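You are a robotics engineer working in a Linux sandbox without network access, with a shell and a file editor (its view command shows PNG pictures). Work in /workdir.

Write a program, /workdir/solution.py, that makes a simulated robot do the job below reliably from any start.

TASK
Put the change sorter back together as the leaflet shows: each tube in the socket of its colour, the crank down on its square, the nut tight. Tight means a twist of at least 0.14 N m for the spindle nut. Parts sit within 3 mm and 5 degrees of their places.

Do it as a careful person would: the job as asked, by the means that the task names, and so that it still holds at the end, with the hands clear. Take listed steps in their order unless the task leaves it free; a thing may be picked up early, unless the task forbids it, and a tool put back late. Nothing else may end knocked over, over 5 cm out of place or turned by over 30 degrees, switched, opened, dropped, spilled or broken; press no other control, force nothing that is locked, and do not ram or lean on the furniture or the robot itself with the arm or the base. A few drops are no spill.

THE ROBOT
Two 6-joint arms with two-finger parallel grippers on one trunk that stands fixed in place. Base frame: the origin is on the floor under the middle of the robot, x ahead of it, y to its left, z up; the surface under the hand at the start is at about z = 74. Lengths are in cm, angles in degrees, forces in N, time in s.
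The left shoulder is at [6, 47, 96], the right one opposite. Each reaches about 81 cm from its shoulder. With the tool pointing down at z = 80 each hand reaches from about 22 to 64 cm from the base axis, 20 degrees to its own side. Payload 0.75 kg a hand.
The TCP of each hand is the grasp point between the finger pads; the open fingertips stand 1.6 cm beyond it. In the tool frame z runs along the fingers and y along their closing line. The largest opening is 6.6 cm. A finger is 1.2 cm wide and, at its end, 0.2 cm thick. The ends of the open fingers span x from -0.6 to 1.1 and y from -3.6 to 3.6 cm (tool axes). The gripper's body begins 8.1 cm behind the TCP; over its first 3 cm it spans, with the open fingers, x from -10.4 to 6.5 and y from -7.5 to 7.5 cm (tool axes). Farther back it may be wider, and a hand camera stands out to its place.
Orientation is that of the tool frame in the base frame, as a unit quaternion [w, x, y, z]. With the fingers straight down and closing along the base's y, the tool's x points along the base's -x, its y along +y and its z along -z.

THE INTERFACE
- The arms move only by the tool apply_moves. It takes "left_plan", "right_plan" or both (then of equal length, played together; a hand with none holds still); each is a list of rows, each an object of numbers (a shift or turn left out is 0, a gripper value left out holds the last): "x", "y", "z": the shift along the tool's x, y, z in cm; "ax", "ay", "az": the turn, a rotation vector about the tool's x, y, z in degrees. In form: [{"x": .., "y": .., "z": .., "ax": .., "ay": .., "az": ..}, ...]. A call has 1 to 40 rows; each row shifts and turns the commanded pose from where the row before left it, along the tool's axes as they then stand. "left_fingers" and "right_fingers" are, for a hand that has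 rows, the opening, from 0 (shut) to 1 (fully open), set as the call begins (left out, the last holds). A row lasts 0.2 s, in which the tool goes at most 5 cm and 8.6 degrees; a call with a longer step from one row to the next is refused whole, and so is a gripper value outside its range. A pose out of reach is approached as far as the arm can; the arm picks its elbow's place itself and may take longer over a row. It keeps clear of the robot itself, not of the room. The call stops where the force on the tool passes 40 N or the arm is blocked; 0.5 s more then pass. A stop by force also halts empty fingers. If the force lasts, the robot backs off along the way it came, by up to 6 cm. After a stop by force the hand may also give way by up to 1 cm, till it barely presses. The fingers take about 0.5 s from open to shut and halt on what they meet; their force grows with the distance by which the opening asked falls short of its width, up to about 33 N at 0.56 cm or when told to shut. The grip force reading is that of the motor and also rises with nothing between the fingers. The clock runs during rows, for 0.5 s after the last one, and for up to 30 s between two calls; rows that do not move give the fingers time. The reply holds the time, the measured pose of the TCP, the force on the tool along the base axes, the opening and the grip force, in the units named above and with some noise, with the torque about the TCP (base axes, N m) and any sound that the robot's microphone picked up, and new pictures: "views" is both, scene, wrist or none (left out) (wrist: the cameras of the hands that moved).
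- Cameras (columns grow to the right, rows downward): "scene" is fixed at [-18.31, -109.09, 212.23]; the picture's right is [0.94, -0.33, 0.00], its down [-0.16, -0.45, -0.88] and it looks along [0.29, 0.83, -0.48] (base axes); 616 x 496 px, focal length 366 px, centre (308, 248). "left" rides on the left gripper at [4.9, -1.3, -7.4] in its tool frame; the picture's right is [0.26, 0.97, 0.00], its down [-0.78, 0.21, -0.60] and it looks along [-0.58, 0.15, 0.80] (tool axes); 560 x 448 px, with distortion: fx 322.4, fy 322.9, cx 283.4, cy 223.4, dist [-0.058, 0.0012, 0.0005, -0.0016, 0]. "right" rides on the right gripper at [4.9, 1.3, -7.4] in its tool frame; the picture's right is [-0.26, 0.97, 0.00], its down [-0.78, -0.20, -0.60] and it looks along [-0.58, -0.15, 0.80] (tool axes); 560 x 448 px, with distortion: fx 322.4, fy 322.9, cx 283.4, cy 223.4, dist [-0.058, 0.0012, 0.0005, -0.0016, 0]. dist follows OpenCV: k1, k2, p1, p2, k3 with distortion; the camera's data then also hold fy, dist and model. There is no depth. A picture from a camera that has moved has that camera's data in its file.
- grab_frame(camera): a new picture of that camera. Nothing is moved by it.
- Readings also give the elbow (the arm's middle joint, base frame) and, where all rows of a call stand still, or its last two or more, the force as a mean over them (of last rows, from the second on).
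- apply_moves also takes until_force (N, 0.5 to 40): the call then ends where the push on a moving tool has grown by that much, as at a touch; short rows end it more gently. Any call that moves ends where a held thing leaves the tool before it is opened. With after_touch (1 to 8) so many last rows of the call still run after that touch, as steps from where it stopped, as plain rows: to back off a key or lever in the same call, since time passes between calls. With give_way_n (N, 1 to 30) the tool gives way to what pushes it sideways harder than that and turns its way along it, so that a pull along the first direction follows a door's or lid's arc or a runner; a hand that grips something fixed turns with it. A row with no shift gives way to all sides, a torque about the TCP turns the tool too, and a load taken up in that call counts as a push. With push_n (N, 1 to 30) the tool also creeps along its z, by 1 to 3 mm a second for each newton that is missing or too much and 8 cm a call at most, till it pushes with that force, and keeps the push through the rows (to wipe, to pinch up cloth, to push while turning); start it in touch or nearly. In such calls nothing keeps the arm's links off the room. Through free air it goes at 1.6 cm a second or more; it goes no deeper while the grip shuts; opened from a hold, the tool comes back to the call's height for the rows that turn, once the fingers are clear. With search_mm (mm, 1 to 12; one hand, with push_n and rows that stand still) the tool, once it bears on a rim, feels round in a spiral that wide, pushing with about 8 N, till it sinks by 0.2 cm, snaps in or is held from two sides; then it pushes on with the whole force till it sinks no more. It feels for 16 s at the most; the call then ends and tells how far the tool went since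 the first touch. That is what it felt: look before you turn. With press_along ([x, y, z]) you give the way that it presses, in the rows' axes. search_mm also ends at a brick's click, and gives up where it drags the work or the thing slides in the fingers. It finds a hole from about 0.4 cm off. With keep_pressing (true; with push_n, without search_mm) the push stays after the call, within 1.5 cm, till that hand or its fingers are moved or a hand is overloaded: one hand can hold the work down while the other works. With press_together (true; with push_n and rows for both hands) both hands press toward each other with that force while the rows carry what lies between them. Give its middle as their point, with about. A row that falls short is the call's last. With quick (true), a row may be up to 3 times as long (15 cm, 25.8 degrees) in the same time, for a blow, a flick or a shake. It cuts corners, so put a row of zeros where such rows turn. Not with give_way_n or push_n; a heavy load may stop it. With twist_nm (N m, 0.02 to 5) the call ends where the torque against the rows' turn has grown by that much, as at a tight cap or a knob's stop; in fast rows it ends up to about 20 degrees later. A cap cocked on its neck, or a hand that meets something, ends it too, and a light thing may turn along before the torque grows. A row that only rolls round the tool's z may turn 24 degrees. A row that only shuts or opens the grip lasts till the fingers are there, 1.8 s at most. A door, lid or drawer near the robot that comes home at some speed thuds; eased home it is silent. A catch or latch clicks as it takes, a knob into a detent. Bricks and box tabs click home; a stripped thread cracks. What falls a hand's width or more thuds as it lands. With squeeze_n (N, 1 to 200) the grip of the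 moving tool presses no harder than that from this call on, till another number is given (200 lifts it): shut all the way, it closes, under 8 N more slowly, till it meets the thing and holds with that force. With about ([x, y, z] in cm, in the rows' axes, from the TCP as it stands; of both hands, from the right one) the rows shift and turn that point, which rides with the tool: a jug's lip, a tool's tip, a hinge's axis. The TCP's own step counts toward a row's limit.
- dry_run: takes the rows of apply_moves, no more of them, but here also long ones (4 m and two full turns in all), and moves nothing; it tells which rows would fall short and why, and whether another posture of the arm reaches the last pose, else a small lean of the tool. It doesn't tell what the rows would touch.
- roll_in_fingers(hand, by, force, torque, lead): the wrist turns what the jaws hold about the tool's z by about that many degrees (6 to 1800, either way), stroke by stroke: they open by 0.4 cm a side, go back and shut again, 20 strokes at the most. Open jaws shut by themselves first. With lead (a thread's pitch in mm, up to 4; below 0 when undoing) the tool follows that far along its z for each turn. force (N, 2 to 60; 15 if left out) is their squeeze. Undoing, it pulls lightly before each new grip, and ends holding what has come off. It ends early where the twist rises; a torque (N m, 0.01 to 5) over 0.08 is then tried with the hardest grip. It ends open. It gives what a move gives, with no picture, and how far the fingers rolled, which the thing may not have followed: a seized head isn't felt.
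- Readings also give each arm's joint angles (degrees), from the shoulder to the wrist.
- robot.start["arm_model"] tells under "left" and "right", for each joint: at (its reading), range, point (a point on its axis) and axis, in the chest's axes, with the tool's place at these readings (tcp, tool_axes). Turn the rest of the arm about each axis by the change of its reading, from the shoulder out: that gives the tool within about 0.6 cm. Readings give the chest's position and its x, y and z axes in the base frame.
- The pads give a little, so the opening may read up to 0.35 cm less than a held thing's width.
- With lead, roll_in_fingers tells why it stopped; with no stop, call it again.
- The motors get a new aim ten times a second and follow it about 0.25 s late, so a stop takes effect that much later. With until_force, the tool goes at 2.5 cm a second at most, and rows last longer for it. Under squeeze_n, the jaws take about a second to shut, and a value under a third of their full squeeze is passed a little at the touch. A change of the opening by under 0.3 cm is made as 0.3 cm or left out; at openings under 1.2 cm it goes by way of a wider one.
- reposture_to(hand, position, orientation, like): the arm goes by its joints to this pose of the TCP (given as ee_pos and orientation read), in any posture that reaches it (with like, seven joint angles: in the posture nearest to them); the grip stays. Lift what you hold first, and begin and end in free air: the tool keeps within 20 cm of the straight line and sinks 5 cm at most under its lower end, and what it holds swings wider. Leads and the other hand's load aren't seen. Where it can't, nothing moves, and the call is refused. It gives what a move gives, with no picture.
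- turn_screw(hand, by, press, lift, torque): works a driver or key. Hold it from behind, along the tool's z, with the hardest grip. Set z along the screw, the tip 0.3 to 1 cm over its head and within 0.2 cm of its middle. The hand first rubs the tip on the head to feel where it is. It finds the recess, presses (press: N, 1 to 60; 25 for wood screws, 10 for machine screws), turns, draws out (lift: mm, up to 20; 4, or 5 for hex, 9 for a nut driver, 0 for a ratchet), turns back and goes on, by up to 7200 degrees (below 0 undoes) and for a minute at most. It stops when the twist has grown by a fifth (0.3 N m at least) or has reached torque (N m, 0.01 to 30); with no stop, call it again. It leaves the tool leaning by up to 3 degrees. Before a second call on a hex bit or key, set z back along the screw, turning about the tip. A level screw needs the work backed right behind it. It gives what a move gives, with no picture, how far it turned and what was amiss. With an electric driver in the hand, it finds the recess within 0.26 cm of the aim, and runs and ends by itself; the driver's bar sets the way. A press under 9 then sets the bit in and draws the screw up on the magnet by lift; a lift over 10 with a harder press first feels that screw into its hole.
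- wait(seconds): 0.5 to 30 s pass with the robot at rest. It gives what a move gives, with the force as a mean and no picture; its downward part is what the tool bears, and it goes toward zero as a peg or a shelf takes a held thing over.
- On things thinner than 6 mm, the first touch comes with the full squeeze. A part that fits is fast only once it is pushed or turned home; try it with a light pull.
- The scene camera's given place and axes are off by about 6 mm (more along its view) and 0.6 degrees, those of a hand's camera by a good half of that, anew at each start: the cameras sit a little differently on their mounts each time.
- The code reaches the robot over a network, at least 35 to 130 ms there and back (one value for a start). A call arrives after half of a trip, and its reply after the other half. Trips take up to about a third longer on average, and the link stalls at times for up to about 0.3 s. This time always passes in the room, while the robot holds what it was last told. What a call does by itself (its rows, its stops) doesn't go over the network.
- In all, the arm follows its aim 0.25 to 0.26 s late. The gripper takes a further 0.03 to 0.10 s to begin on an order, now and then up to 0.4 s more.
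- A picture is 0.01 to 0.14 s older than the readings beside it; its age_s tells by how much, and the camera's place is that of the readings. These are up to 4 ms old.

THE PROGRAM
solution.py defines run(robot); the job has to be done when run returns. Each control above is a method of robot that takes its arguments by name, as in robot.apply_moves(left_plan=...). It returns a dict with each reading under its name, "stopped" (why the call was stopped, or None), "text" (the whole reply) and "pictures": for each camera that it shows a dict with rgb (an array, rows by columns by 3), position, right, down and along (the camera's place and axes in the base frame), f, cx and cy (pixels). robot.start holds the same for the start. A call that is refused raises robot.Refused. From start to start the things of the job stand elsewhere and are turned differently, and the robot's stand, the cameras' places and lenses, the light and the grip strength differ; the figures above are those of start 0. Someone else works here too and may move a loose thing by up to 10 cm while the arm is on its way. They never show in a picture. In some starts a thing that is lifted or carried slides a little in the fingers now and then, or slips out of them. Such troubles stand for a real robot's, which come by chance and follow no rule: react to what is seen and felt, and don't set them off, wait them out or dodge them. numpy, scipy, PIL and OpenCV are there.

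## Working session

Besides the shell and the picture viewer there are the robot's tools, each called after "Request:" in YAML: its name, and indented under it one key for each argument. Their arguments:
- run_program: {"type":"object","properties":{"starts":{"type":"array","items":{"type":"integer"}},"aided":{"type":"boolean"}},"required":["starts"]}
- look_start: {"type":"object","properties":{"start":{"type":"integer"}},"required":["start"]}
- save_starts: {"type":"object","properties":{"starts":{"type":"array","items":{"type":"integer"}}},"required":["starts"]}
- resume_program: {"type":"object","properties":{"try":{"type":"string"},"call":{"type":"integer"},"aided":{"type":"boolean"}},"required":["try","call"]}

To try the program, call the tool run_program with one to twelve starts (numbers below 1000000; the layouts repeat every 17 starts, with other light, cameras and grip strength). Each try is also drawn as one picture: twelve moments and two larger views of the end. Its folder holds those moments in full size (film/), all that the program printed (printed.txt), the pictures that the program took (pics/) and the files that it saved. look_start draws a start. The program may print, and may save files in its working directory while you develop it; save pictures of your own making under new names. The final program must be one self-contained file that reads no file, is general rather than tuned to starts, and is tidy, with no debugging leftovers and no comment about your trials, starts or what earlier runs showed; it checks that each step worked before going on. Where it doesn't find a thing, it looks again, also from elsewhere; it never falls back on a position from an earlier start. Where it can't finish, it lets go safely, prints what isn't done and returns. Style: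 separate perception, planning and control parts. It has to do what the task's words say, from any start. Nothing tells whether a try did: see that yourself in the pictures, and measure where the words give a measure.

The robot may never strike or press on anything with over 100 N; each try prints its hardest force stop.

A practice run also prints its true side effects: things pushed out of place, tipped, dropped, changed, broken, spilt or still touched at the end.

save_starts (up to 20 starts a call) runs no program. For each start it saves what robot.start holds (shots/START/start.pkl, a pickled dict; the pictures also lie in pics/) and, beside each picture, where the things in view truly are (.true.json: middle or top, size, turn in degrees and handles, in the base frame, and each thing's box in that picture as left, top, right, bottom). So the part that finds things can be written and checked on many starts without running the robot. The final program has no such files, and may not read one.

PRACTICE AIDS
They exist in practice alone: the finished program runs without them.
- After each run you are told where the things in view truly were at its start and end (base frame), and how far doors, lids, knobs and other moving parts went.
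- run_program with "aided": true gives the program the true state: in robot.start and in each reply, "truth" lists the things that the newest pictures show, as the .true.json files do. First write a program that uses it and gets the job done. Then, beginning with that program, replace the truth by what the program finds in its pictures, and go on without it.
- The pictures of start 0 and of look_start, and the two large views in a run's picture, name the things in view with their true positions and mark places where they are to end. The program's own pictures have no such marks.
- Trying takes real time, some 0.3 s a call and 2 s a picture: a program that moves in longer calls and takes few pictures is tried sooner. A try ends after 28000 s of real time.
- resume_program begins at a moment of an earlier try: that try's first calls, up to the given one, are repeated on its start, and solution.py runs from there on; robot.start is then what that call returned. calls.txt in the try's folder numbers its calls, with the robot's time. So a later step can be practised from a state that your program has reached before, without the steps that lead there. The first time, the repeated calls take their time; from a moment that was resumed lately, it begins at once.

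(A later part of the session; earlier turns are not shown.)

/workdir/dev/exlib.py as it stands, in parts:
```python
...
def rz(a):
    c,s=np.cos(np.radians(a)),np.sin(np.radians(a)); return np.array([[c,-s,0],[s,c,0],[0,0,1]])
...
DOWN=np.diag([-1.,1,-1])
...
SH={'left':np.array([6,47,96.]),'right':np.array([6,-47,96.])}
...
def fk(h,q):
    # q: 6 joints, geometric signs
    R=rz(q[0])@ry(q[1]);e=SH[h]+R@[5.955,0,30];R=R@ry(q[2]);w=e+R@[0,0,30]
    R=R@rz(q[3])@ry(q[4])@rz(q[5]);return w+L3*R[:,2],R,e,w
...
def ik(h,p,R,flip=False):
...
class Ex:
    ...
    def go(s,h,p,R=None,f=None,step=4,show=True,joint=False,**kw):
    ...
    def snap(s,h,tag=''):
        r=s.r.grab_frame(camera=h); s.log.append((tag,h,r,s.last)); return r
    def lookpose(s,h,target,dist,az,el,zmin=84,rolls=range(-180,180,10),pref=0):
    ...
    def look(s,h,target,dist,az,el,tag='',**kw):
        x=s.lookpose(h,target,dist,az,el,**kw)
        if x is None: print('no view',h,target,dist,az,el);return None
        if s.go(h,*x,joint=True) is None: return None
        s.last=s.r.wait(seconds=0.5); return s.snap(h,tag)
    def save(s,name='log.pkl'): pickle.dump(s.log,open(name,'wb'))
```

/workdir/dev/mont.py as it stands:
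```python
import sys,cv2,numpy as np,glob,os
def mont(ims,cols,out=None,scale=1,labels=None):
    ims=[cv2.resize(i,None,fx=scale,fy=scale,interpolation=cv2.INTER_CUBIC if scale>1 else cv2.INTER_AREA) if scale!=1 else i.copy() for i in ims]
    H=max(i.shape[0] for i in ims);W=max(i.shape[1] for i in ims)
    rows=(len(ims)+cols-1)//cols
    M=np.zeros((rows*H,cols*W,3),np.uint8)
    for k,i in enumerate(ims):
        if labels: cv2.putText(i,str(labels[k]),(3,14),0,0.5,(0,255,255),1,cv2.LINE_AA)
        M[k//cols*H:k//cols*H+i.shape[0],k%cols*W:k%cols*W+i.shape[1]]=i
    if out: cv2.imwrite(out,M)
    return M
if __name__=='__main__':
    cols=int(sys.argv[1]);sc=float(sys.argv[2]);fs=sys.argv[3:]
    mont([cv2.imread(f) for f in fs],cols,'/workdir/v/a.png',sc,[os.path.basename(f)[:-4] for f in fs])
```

View /workdir/v/a.png

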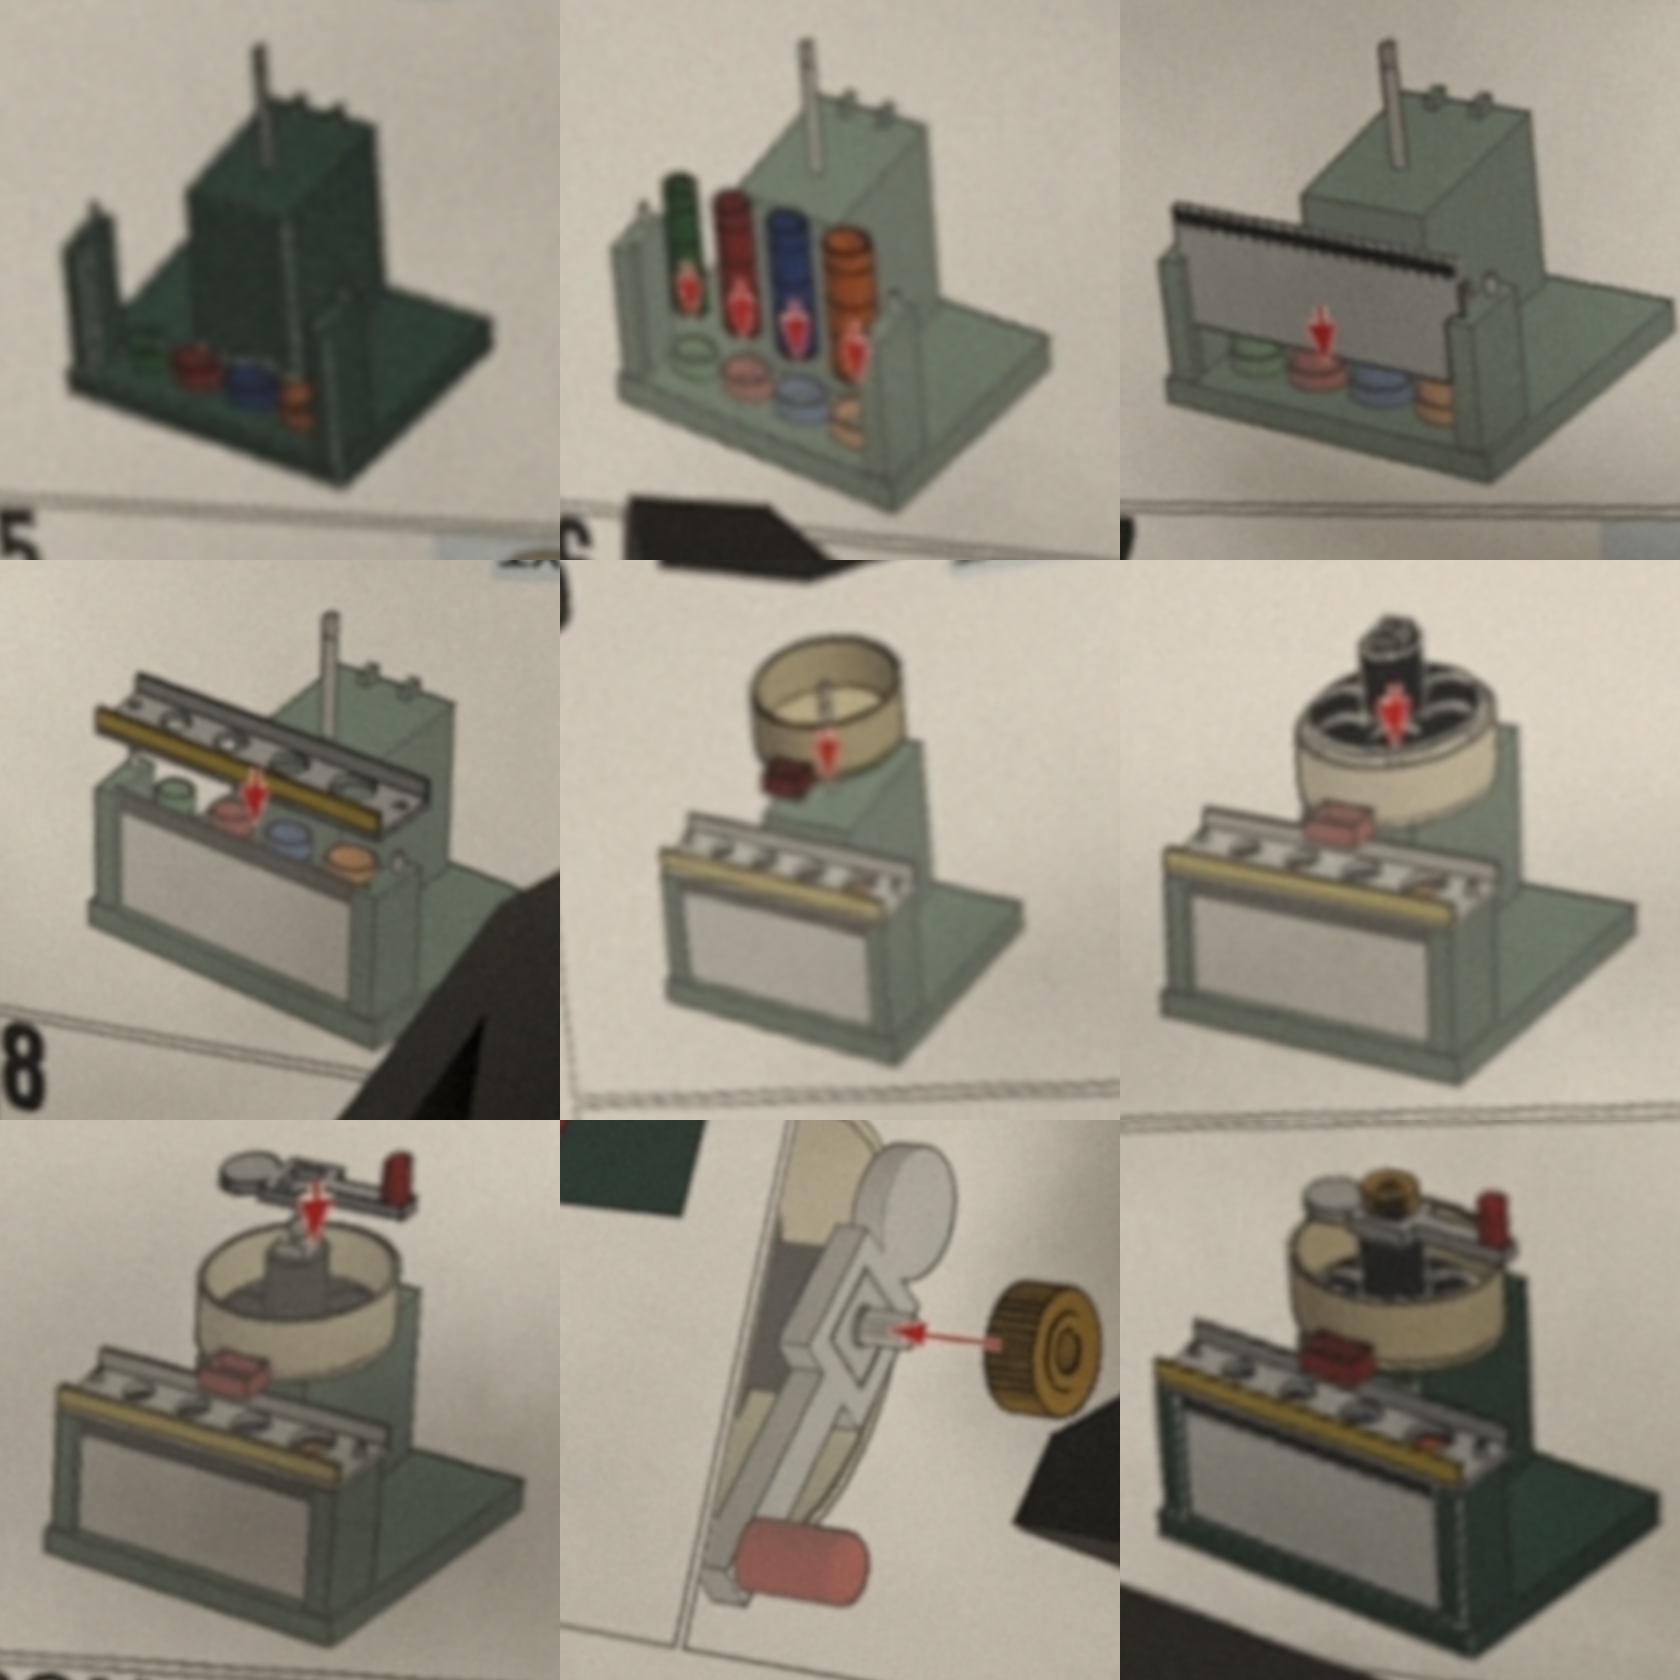

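```bash
cd /workdir; cat > dev/e2.py <<'EOF'
def run(robot):
    e=Ex(robot)
    T={t['name']:t for t in robot.start['truth']}
    B=np.array(T['change sorter base']['centre']);yaw=T['change sorter base']['yaw']
    def loc(x,y,z): return np.array([B[0],B[1],74])+rz(yaw)@[x,y,z]
    park={'left':([22,48,108],DOWN),'right':([22,-48,108],DOWN)}
    for h in park: e.go(h,*park[h],joint=True,show=False)
    def view(h,tag,t,d,az,el,zmin=96):
        for dd in (0,3,6):
            x=e.lookpose(h,t,d+dd,az,el,zmin=zmin)
            if x is not None:
                # pass above
                q0=ik(h,*e.cmd[h]);q1=ik(h,*x)
                if min(fk(h,q0+(q1-q0)*u)[0][2] for u in np.linspace(0,1,20))<zmin-1: e.go(h,*park[h],joint=True,show=False)
                e.go(h,*x,joint=True,show=False);e.last=robot.wait(seconds=0.5);e.snap(h,tag);print(tag,h,len(e.log),d+dd,az,el);return
        print('none',tag,h,az,el)
    for h,azs in (('right',(-60,-90,-120,-150,180,150)),('left',(60,90,120,150,180,210))):
        for az in azs:
            for el in (40,65):
                view(h,'base',loc(0,0,8),30,az,el,zmin=95)
        view(h,'base',loc(0,0,8),28,180,88)
        for az in azs[1::2]:
            view(h,'top',loc(0,3,14),17,az,55,zmin=94.5)
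            view(h,'sock',loc(0,-6,4),24,az,70,zmin=94.5)
        e.go(h,*park[h],joint=True,show=False)
    e.save()
EOF
cat dev/exlib.py dev/e2.py > solution.py
```

```text
(no output)
```

Request:
run_program:
  starts: [2]
  aided: true

```text
start 2: the program ran to its end; ended at 143 s after 118 calls; force stops 0; side effects: none; picture: runs/004_start2/film.png
truly, at the start (base frame, cm): change sorter base middle [40.4, -5.1, 83.5], turned -173.0 degrees; dime tube middle [30.9, 28.4, 77.7], turned -133.0 degrees; penny tube middle [48.9, 8.5, 77.7], turned 119.0 degrees; nickel tube middle [21.4, 16.9, 77.7], turned -89.0 degrees; quarter tube middle [37.5, 10.4, 77.7], turned -168.0 degrees; front shield middle [53.0, 22.7, 78.2], turned -108.0 degrees; coin rail middle [40.3, 32.5, 74.8], turned 92.0 degrees; hopper bowl middle [49.4, -24.8, 75.9], turned -86.0 degrees; pocket disc middle [33.8, -40.5, 76.7], turned -114.0 degrees; hand crank middle [26.9, -22.4, 75.6], turned -13.0 degrees; spindle nut middle [58.4, -40.4, 74.7], turned -163.0 degrees; shield stand middle [53.1, 22.7, 75.1], turned -108.0 degrees
truly, at the end (base frame, cm): change sorter base middle [40.4, -5.1, 83.5], turned -173.0 degrees; dime tube middle [30.9, 28.4, 77.7], turned -133.0 degrees; penny tube middle [48.9, 8.5, 77.7], turned 119.0 degrees; nickel tube middle [21.4, 16.9, 77.7], turned -89.0 degrees; quarter tube middle [37.5, 10.4, 77.7], turned -168.0 degrees; front shield middle [53.0, 22.7, 78.2], turned -108.0 degrees; coin rail middle [40.3, 32.5, 74.8], turned 92.0 degrees; hopper bowl middle [49.4, -24.8, 75.9], turned -86.0 degrees; pocket disc middle [33.8, -40.5, 76.7], turned -114.0 degrees; hand crank middle [26.9, -22.4, 75.6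], turned -13.0 degrees; spindle nut middle [58.4, -40.4, 74.7], turned -163.0 degrees
base right 1 33 -60 40
base right 2 30 -60 65
base right 3 33 -90 40
base right 4 30 -90 65
base right 5 33 -120 40
base right 6 30 -120 65
base right 7 33 -150 40
base right 8 30 -150 65
base right 9 33 180 40
base right 10 30 180 65
base right 11 33 150 40
base right 12 30 150 65
base right 13 28 180 88
top right 14 20 -90 55
sock right 15 30 -90 70
top right 16 20 -150 55
sock right 17 30 -150 70
top right 18 20 150 55
sock right 19 30 150 70
base left 20 33 60 40
base left 21 30 60 65
base left 22 33 90 40
base left 23 30 90 65
base left 24 33 120 40
base left 25 30 120 65
base left 26 33 150 40
base left 27 30 150 65
base left 28 33 180 40
base left 29 30 180 65
base left 30 36 210 40
base left 31 30 210 65
base left 32 28 180 88
top left 33 23 90 55
sock left 34 30 90 70
top left 35 23 150 55
sock left 36 30 150 70
top left 37 23 210 55
sock left 38 30 210 70
```

```bash
cd /workdir; cat > dev/ml.py <<'EOF'
import sys,pickle,cv2
sys.path.insert(0,'/workdir/dev')
from mont import mont
import glob
def load(run): return pickle.load(open(glob.glob('/workdir/runs/%03d_*'%int(run))[0]+'/log.pkl','rb'))
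def img(L,i): return L[i][2]['pictures'][L[i][1]]['rgb'][:,:,::-1].copy()
if __name__=='__main__':
    L=load(sys.argv[1]);ids=[int(a) for a in sys.argv[4:]]
    mont([img(L,i) for i in ids],int(sys.argv[2]),'/workdir/v/a.png',float(sys.argv[3]),ids)
EOF
python3 dev/ml.py 4 3 1 0 2 6 8 12 13 19 21 22 25 31 32
```

```text
(no output)
```

View /workdir/v/a.png

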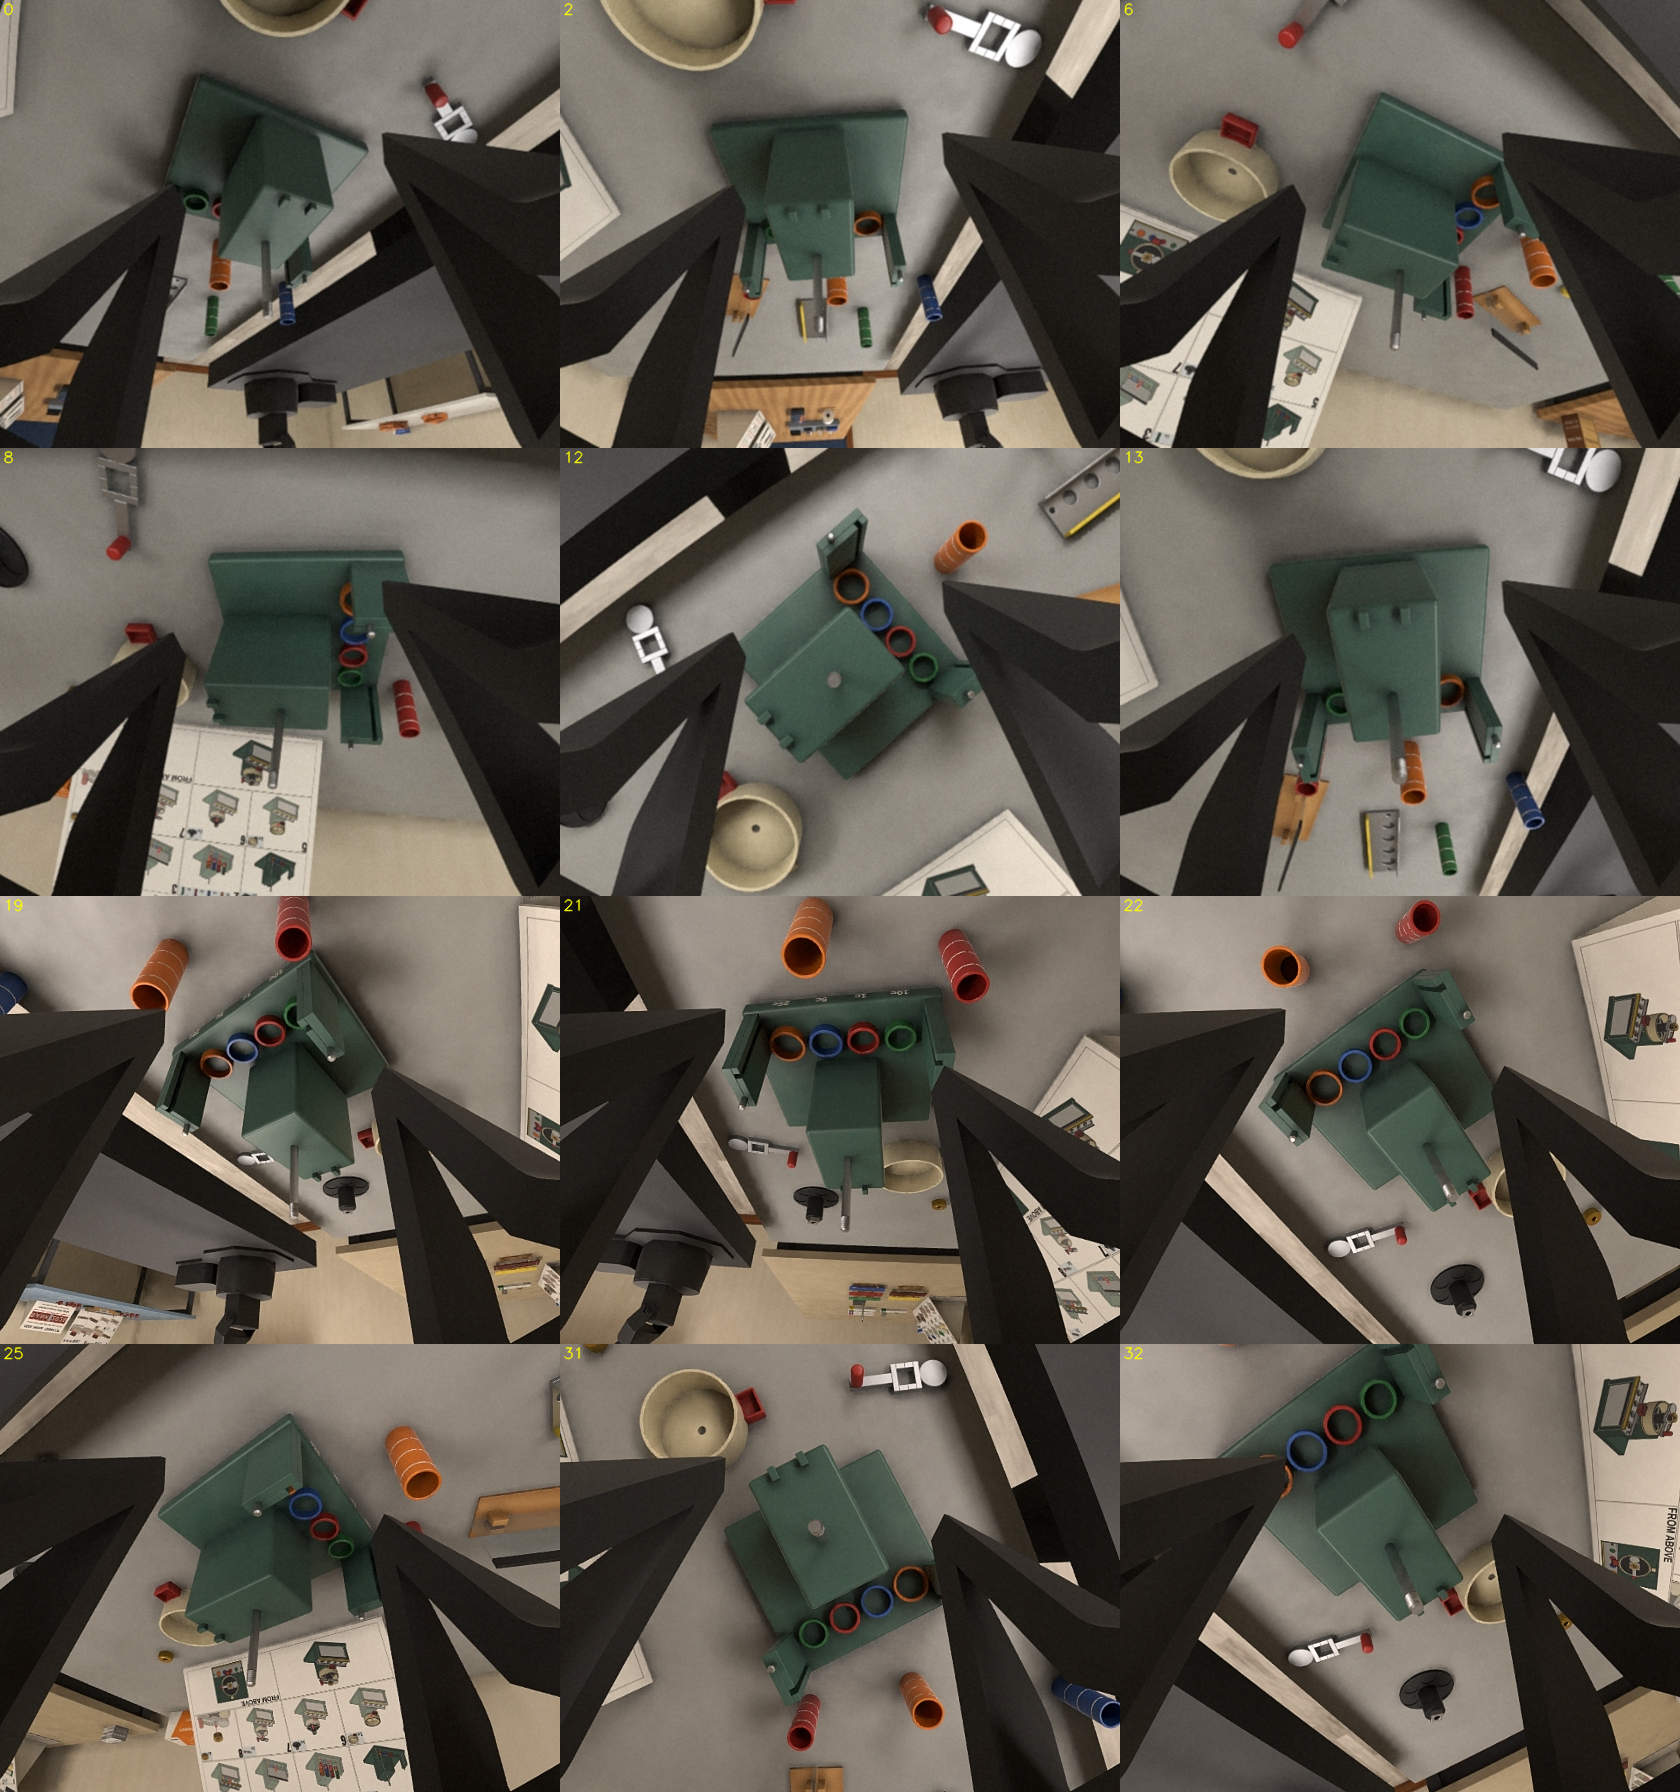

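```bash
cd /workdir; cat > dev/e3.py <<'EOF'
def run(robot):
    e=Ex(robot)
    T={t['name']:t for t in robot.start['truth']}
    park={'left':([22,48,108],DOWN),'right':([22,-48,108],DOWN)}
    for h in park: e.go(h,*park[h],joint=True,show=False)
    for h in park:
        for t in e.snap(h,'park')['truth']: T[t['name']]=t
    for t in robot.grab_frame(camera='scene')['truth']: T[t['name']]=t
    B=np.array(T['change sorter base']['centre'])
    def pts(p,R): return np.array([p+R@np.array(v) for v in [(0,3.6,1.6),(0,-3.6,1.6),(0,5,-4),(0,-5,-4),(6.5,7.5,-8),(6.5,-7.5,-8),(-10.4,7.5,-8),(-10.4,-7.5,-8),(0,0,-20),(0,0,-14),(6,0,-12),(-10,0,-12)]])
    def free(p,R):
        P=pts(p,R)
        for n,t in T.items():
            L=(P-t['centre'])@rz(t['yaw'])
            if (np.abs(L)<np.array(t['size'])/2+2.5).all(1).any(): return False
        return P[:,2].min()>77
    def view(h,tag,t,d,az,el):
        for dd in (0,2,4,7):
            for pref in (0,-60,60,180):
                x=e.lookpose(h,t,d+dd,az,el,zmin=77,rolls=range(pref-30,pref+31,10),pref=pref)
                if x is None: continue
                def ok(a,b):
                    q0=ik(h,*a);q1=ik(h,*b)
                    return all(free(*fk(h,q0+(q1-q0)*u)[:2]) for u in np.linspace(0,1,25))
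                if not ok(e.cmd[h],x):
                    if not ok((np.array(park[h][0]),DOWN),x) or not ok(e.cmd[h],(np.array(park[h][0]),DOWN)): continue
                    e.go(h,*park[h],joint=True,show=False)
                e.go(h,*x,joint=True,show=False);e.last=robot.wait(seconds=0.5);e.snap(h,tag);print(len(e.log)-1,tag,h,d+dd,az,el);return
        print('none',tag,h,az,el)
    for h,names in (('right',[('hopper bowl',18),('pocket disc',16),('hand crank',16),('spindle nut',13)]),('left',[('coin rail',20),('front shield',22),('quarter tube',15),('dime tube',15)])):
        for n,d in names:
            c=np.array(T[n]['centre']);a0=np.degrees(np.arctan2(*(SH[h]-c)[1::-1]))
            for da,el in ((0,30),(0,60),(0,88),(70,35),(70,60),(-70,35),(-70,60),(150,65))[:8 if 'tube' not in n else 3]:
                view(h,n,c,d,a0+da,el)
        p,R=e.cmd[h];e.go(h,p+[0,0,8],R,show=False)
        e.go(h,*park[h],joint=True,show=False)
    e.save()
EOF
cat dev/exlib.py dev/e3.py > solution.py
```

```text
(no output)
```

Request:
run_program:
  starts: [7]
  aided: true

```text
start 7: the program ran to its end; ended at 335 s after 176 calls; force stops 0; side effects: none; picture: runs/005_start7/film.png
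truly, at the start (base frame, cm): change sorter base middle [46.0, 2.3, 83.5], turned -86.0 degrees; dime tube middle [29.9, 31.3, 77.7], turned 167.0 degrees; penny tube middle [51.0, 29.9, 77.7], turned -18.0 degrees; nickel tube middle [32.1, 21.6, 77.7], turned -146.0 degrees; quarter tube middle [50.6, 43.5, 77.7], turned -39.0 degrees; front shield middle [62.1, 26.9, 78.2], turned -64.0 degrees; coin rail middle [42.3, 25.4, 74.8], turned -94.0 degrees; hopper bowl middle [41.8, -20.8, 75.9], turned 121.0 degrees; pocket disc middle [59.7, -34.0, 76.7], turned 85.0 degrees; hand crank middle [36.6, -37.0, 75.6], turned -76.0 degrees; spindle nut middle [28.9, -6.1, 74.7], turned 80.0 degrees
truly, at the end (base frame, cm): change sorter base middle [46.0, 2.3, 83.5], turned -86.0 degrees; dime tube middle [29.9, 31.3, 77.7], turned 167.0 degrees; penny tube middle [51.0, 29.9, 77.7], turned -18.0 degrees; nickel tube middle [32.1, 21.6, 77.7], turned -146.0 degrees; quarter tube middle [50.6, 43.5, 77.7], turned -39.0 degrees; front shield middle [62.1, 26.9, 78.2], turned -64.0 degrees; coin rail middle [42.3, 25.4, 74.8], turned -94.0 degrees; hopper bowl middle [41.8, -20.8, 75.9], turned 121.0 degrees; pocket disc middle [59.7, -34.0, 76.7], turned 85.0 degrees; hand crank middle [36.6, -37.0, 75.6], turned -76.0 degrees; spindle nut middle [28.9, -6.1, 74.7], turned 80.0 degrees
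2 hopper bowl right 20 -143.8017083232078 30
3 hopper bowl right 18 -143.8017083232078 60
4 hopper bowl right 18 -143.8017083232078 88
5 hopper bowl right 18 -73.8017083232078 35
6 hopper bowl right 18 -73.8017083232078 60
7 hopper bowl right 20 -213.8017083232078 35
8 hopper bowl right 18 -213.8017083232078 60
9 hopper bowl right 18 6.198291676792195 65
10 pocket disc right 20 -166.39132903890692 30
11 pocket disc right 18 -166.39132903890692 60
12 pocket disc right 16 -166.39132903890692 88
13 pocket disc right 18 -96.39132903890692 35
14 pocket disc right 18 -96.39132903890692 60
15 pocket disc right 20 -236.39132903890692 35
16 pocket disc right 18 -236.39132903890692 60
17 pocket disc right 18 -16.391329038906918 65
18 hand crank right 18 -161.90274341328654 30
19 hand crank right 16 -161.90274341328654 60
20 hand crank right 16 -161.90274341328654 88
21 hand crank right 18 -91.90274341328654 35
22 hand crank right 16 -91.90274341328654 60
23 hand crank right 18 -231.90274341328654 35
24 hand crank right 16 -231.90274341328654 60
25 hand crank right 16 -11.902743413286544 65
26 spindle nut right 20 -119.24456040106881 30
27 spindle nut right 20 -119.24456040106881 60
28 spindle nut right 15 -119.24456040106881 88
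none spindle nut right -49.24456040106881 35
none spindle nut right -49.24456040106881 60
29 spindle nut right 20 -189.2445604010688 35
none spindle nut right -189.2445604010688 60
none spindle nut right 30.75543959893119 65
UNREACHABLE right [19.92 -4.32 88.87]
none coin rail left 149.2456059204414 30
30 coin rail left 20 149.2456059204414 60
31 coin rail left 20 149.2456059204414 88
none coin rail left 219.2456059204414 35
32 coin rail left 24 219.2456059204414 60
33 coin rail left 20 79.24560592044139 35
34 coin rail left 20 79.24560592044139 60
35 coin rail left 20 299.2456059204414 65
36 front shield left 26 160.28796826182304 30
37 front shield left 22 160.28796826182304 60
38 front shield left 22 160.28796826182304 88
none front shield left 230.28796826182304 35
39 front shield left 22 230.28796826182304 60
40 front shield left 22 90.28796826182304 35
41 front shield left 22 90.28796826182304 60
none front shield left 310.28796826182304 65
42 quarter tube left 15 175.51289046080944 30
43 quarter tube left 15 175.51289046080944 60
44 quarter tube left 17 175.51289046080944 88
45 dime tube left 17 146.69893760880268 30
46 dime tube left 15 146.69893760880268 60
47 dime tube left 17 146.69893760880268 88
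```

```bash
cd /workdir; python3 - <<'EOF'
import sys;sys.path.insert(0,'dev')
from ml import *
L=load(5)
ids=[2,3,4,5,7,9,10,12,13,18,20,21]
mont([img(L,i)[84:364,140:420] for i in ids],4,'v/a.png',1.6,ids)
ids=[28,27,30,31,33,36,37,38,40,42,43,44]
mont([img(L,i)[74:374,130:430] for i in ids],4,'v/b.png',1.5,ids)
EOF
```

```text
(no output)
```

View /workdir/v/a.png

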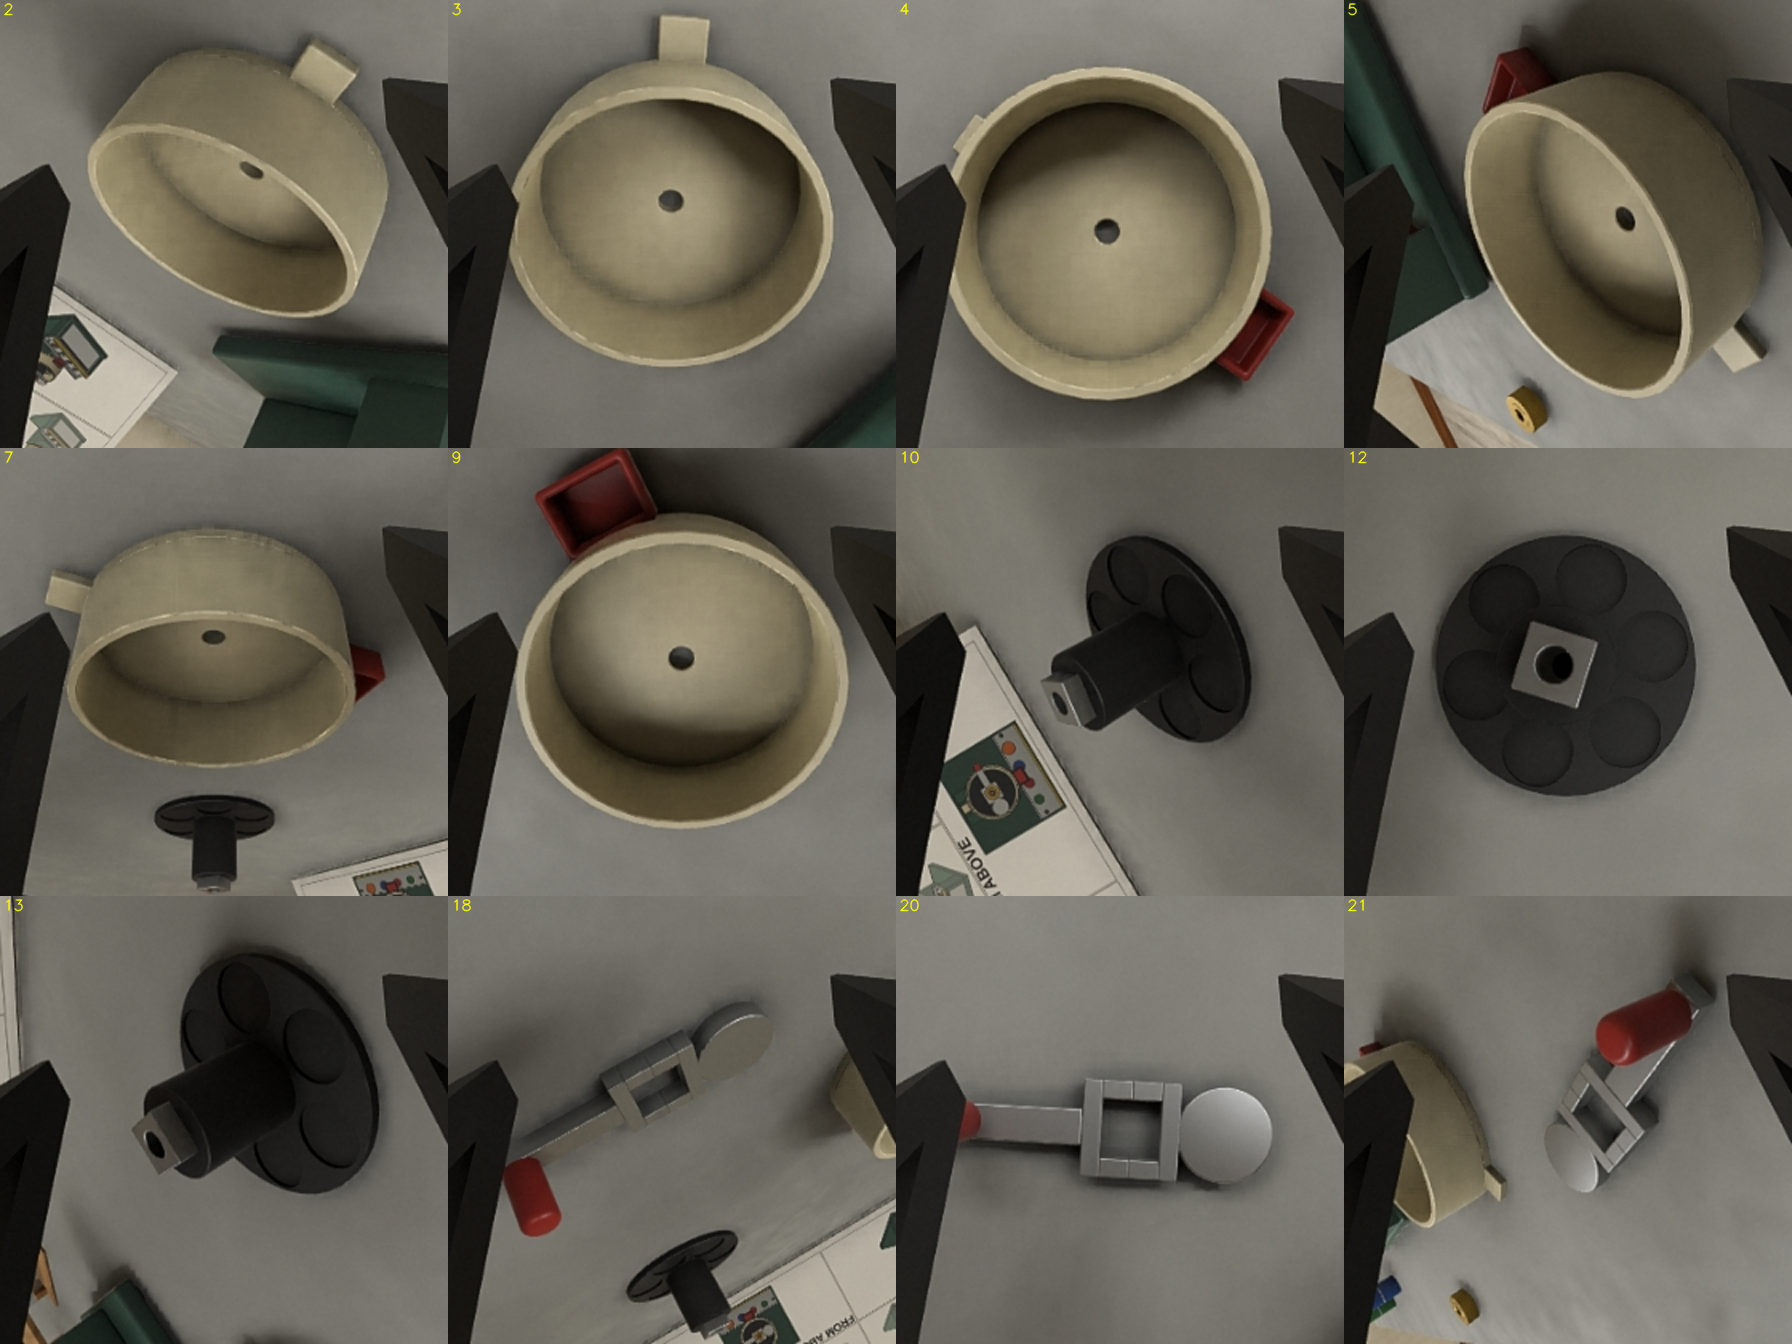

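View /workdir/v/b.png

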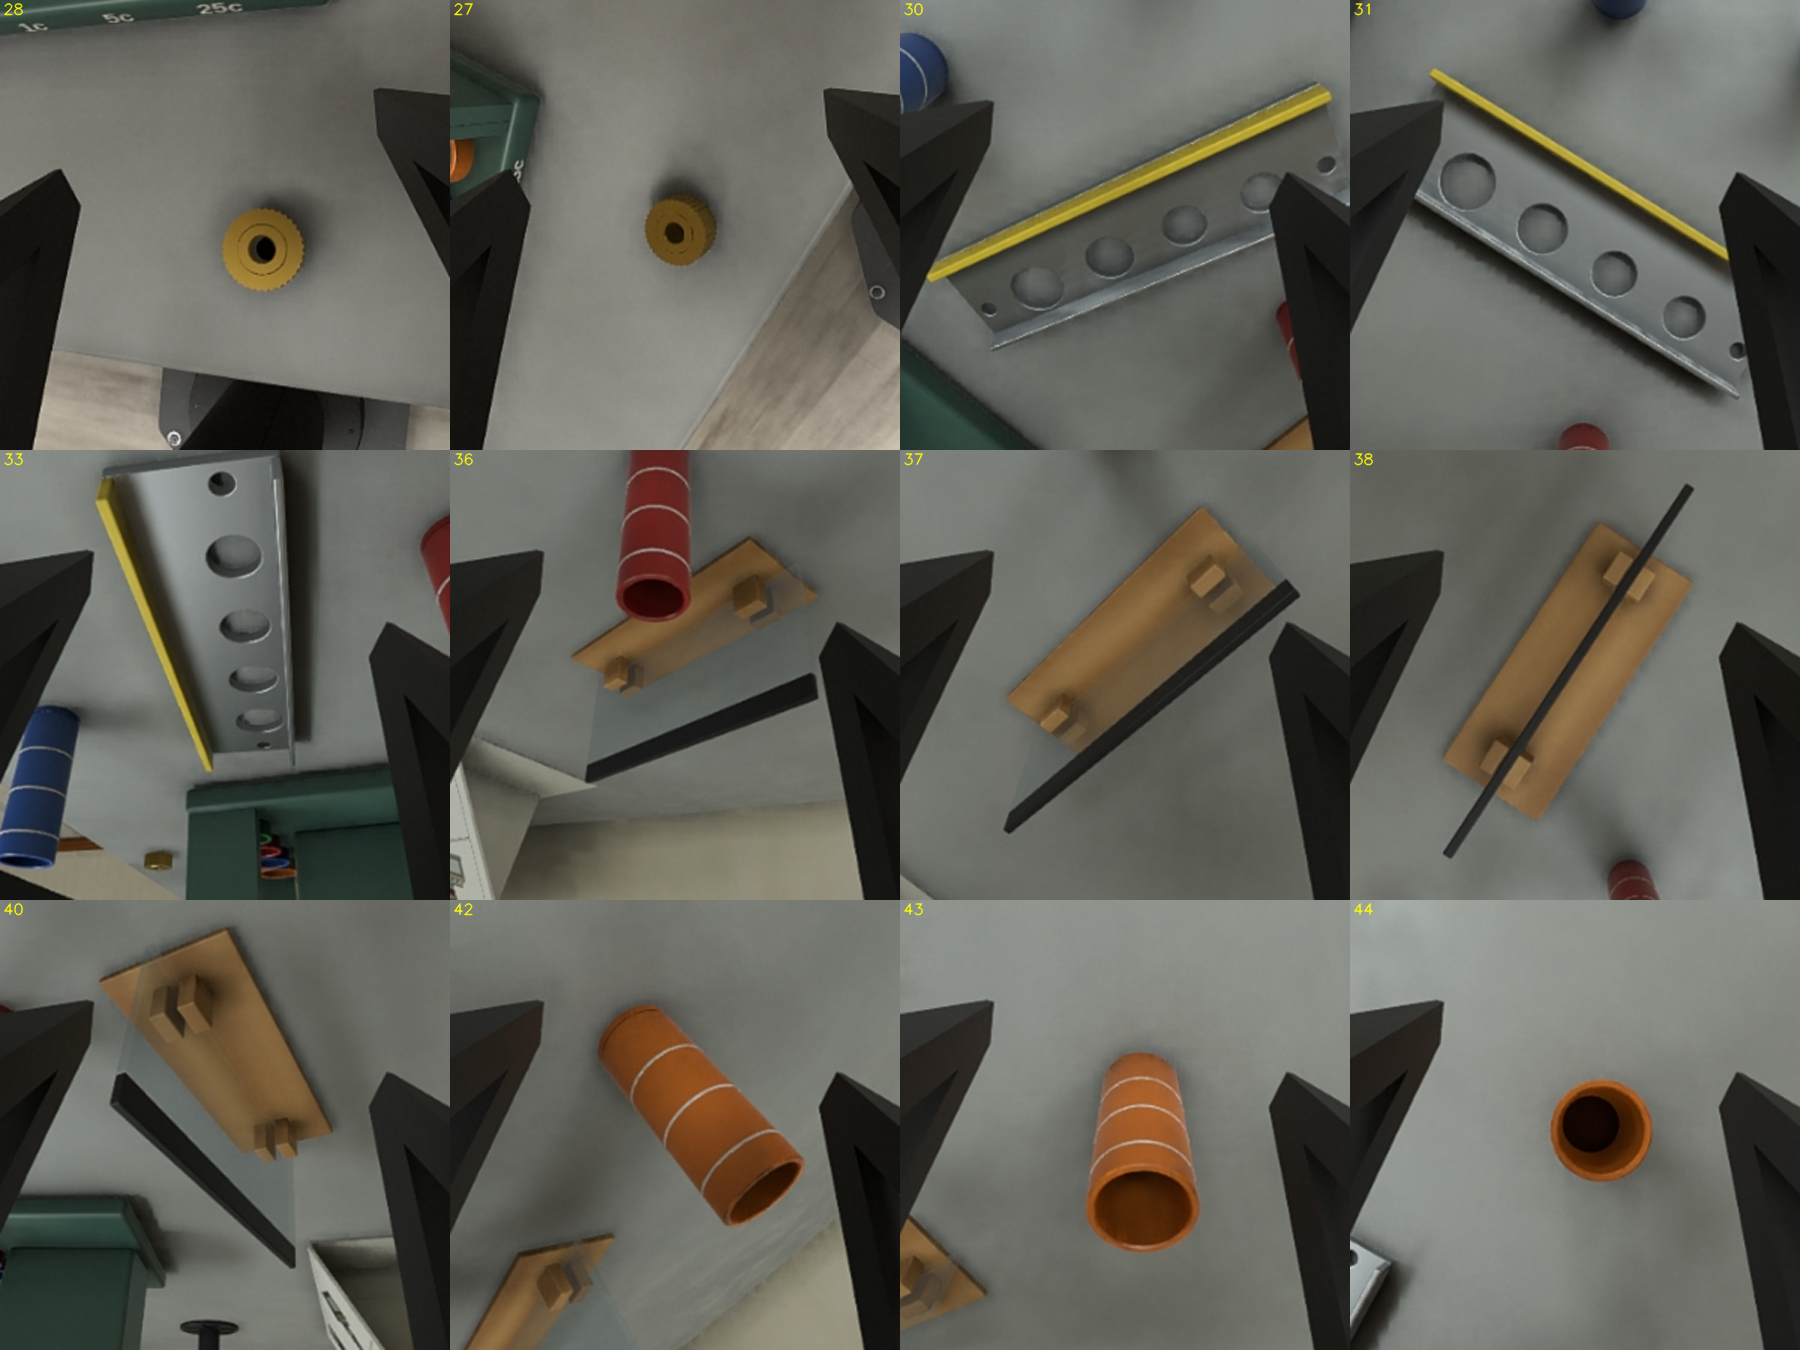

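```bash
cd /workdir; cat > dev/e4.py <<'EOF'
def run(robot):
    e=Ex(robot)
    park={'left':([22,48,108],DOWN),'right':([22,-48,108],DOWN)}
    for h in park: e.go(h,*park[h],joint=True,show=False)
    for h,y in (('left',55),('right',-58)):
        e.go(h,[40,y,88],DOWN,joint=True,show=False)
        for f in (1,0.8,0.6,0.4,0.2,0.0,0.3,1):
            e.last=robot.apply_moves(**{h+'_plan':[{}]*4,h+'_fingers':f});e.snap(h,'own');print(len(e.log)-1,h,f,e.last[h+'_gripper_width'],e.last[h+'_gripper_force'])
        e.go(h,*park[h],joint=True,show=False)
    e.go('right',[32,-14,102],DOWN,joint=True)
    e.look('left',[32,-14,109],36,100,3,zmin=98,rolls=range(-40,41,10))
    for f in (1,0.35):
      for yaw in (10,55,100,145,190,-35,-80):
        e.go('right',[32,-14,102],rz(yaw)@DOWN,joint=True,f=f,show=False);e.last=robot.wait(seconds=0.5);e.snap('left','other');print(len(e.log)-1,yaw,f)
    e.save()
EOF
cat dev/exlib.py dev/e4.py > solution.py
```

```text
(no output)
```

Request:
run_program:
  starts: [8]

```text
start 8: the program ran to its end; ended at 103 s after 84 calls; force stops 0; side effects: none; picture: runs/006_start8/film.png
truly, at the start (base frame, cm): change sorter base middle [56.6, -4.2, 83.5], turned -112.0 degrees; dime tube middle [42.5, 19.1, 77.7], turned -168.0 degrees; penny tube middle [50.3, 36.9, 77.7], turned 16.0 degrees; nickel tube middle [33.2, 23.4, 77.7], turned 123.0 degrees; quarter tube middle [61.1, 25.5, 77.7], turned -97.0 degrees; front shield middle [68.1, 18.1, 78.2], turned -95.0 degrees; coin rail middle [36.6, 1.6, 74.8], turned -72.0 degrees; hopper bowl middle [58.9, -37.9, 75.9], turned 150.0 degrees; pocket disc middle [37.9, -35.8, 76.7], turned -169.0 degrees; hand crank middle [34.7, -17.3, 75.6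], turned 97.0 degrees; spindle nut middle [40.3, -25.9, 74.7], turned -167.0 degrees
truly, at the end (base frame, cm): change sorter base middle [56.6, -4.2, 83.5], turned -112.0 degrees; dime tube middle [42.5, 19.1, 77.7], turned -168.0 degrees; penny tube middle [50.3, 36.9, 77.7], turned 16.0 degrees; nickel tube middle [33.2, 23.4, 77.7], turned 123.0 degrees; coin rail middle [36.6, 1.6, 74.8], turned -72.0 degrees; hopper bowl middle [58.9, -37.9, 75.9], turned 150.0 degrees; pocket disc middle [37.9, -35.8, 76.7], turned -169.0 degrees; hand crank middle [34.7, -17.3, 75.6], turned 97.0 degrees; spindle nut middle [40.3, -25.9, 74.7], turned -167.0 degrees
0 left 1 6.6 0.1
1 left 0.8 5.3 0.1
2 left 0.6 4.0 0.1
3 left 0.4 2.6 0.0
4 left 0.2 1.3 0.1
5 left 0.0 0.0 25.8
6 left 0.3 2.0 0.0
7 left 1 6.55 0.1
8 right 1 6.6 0.0
9 right 0.8 5.3 0.1
10 right 0.6 4.0 0.0
11 right 0.4 2.6 0.1
12 right 0.2 1.3 0.1
13 right 0.0 0.0 26.4
14 right 0.3 2.0 0.1
15 right 1 6.58 0.0
right cmd [ 32. -14. 102.] err [-0.1  -0.15 -0.09] [0.  0.2 0.5] F [-3.4, -3.8, -1.3] None [51.7, 11.8, 0.0, 82.5, 0.2, 85.8, 51.1]
left cmd [ 27.32  12.61 110.06] err [-0.21  0.38 -0.36] [0.3 0.5 0.3] F [-2.6, 1.8, -2.0] None [45.8, -17.5, 0.0, 114.8, 37.4, 44.7, -66.6]
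17 10 1
18 55 1
19 100 1
20 145 1
21 190 1
22 -35 1
23 -80 1
24 10 0.35
25 55 0.35
26 100 0.35
27 145 0.35
28 190 0.35
29 -35 0.35
30 -80 0.35
```

```bash
cd /workdir; python3 dev/ml.py 6 3 1 16 17 19 20 21 23 24 26 28 29 3 11
```

```text
(no output)
```

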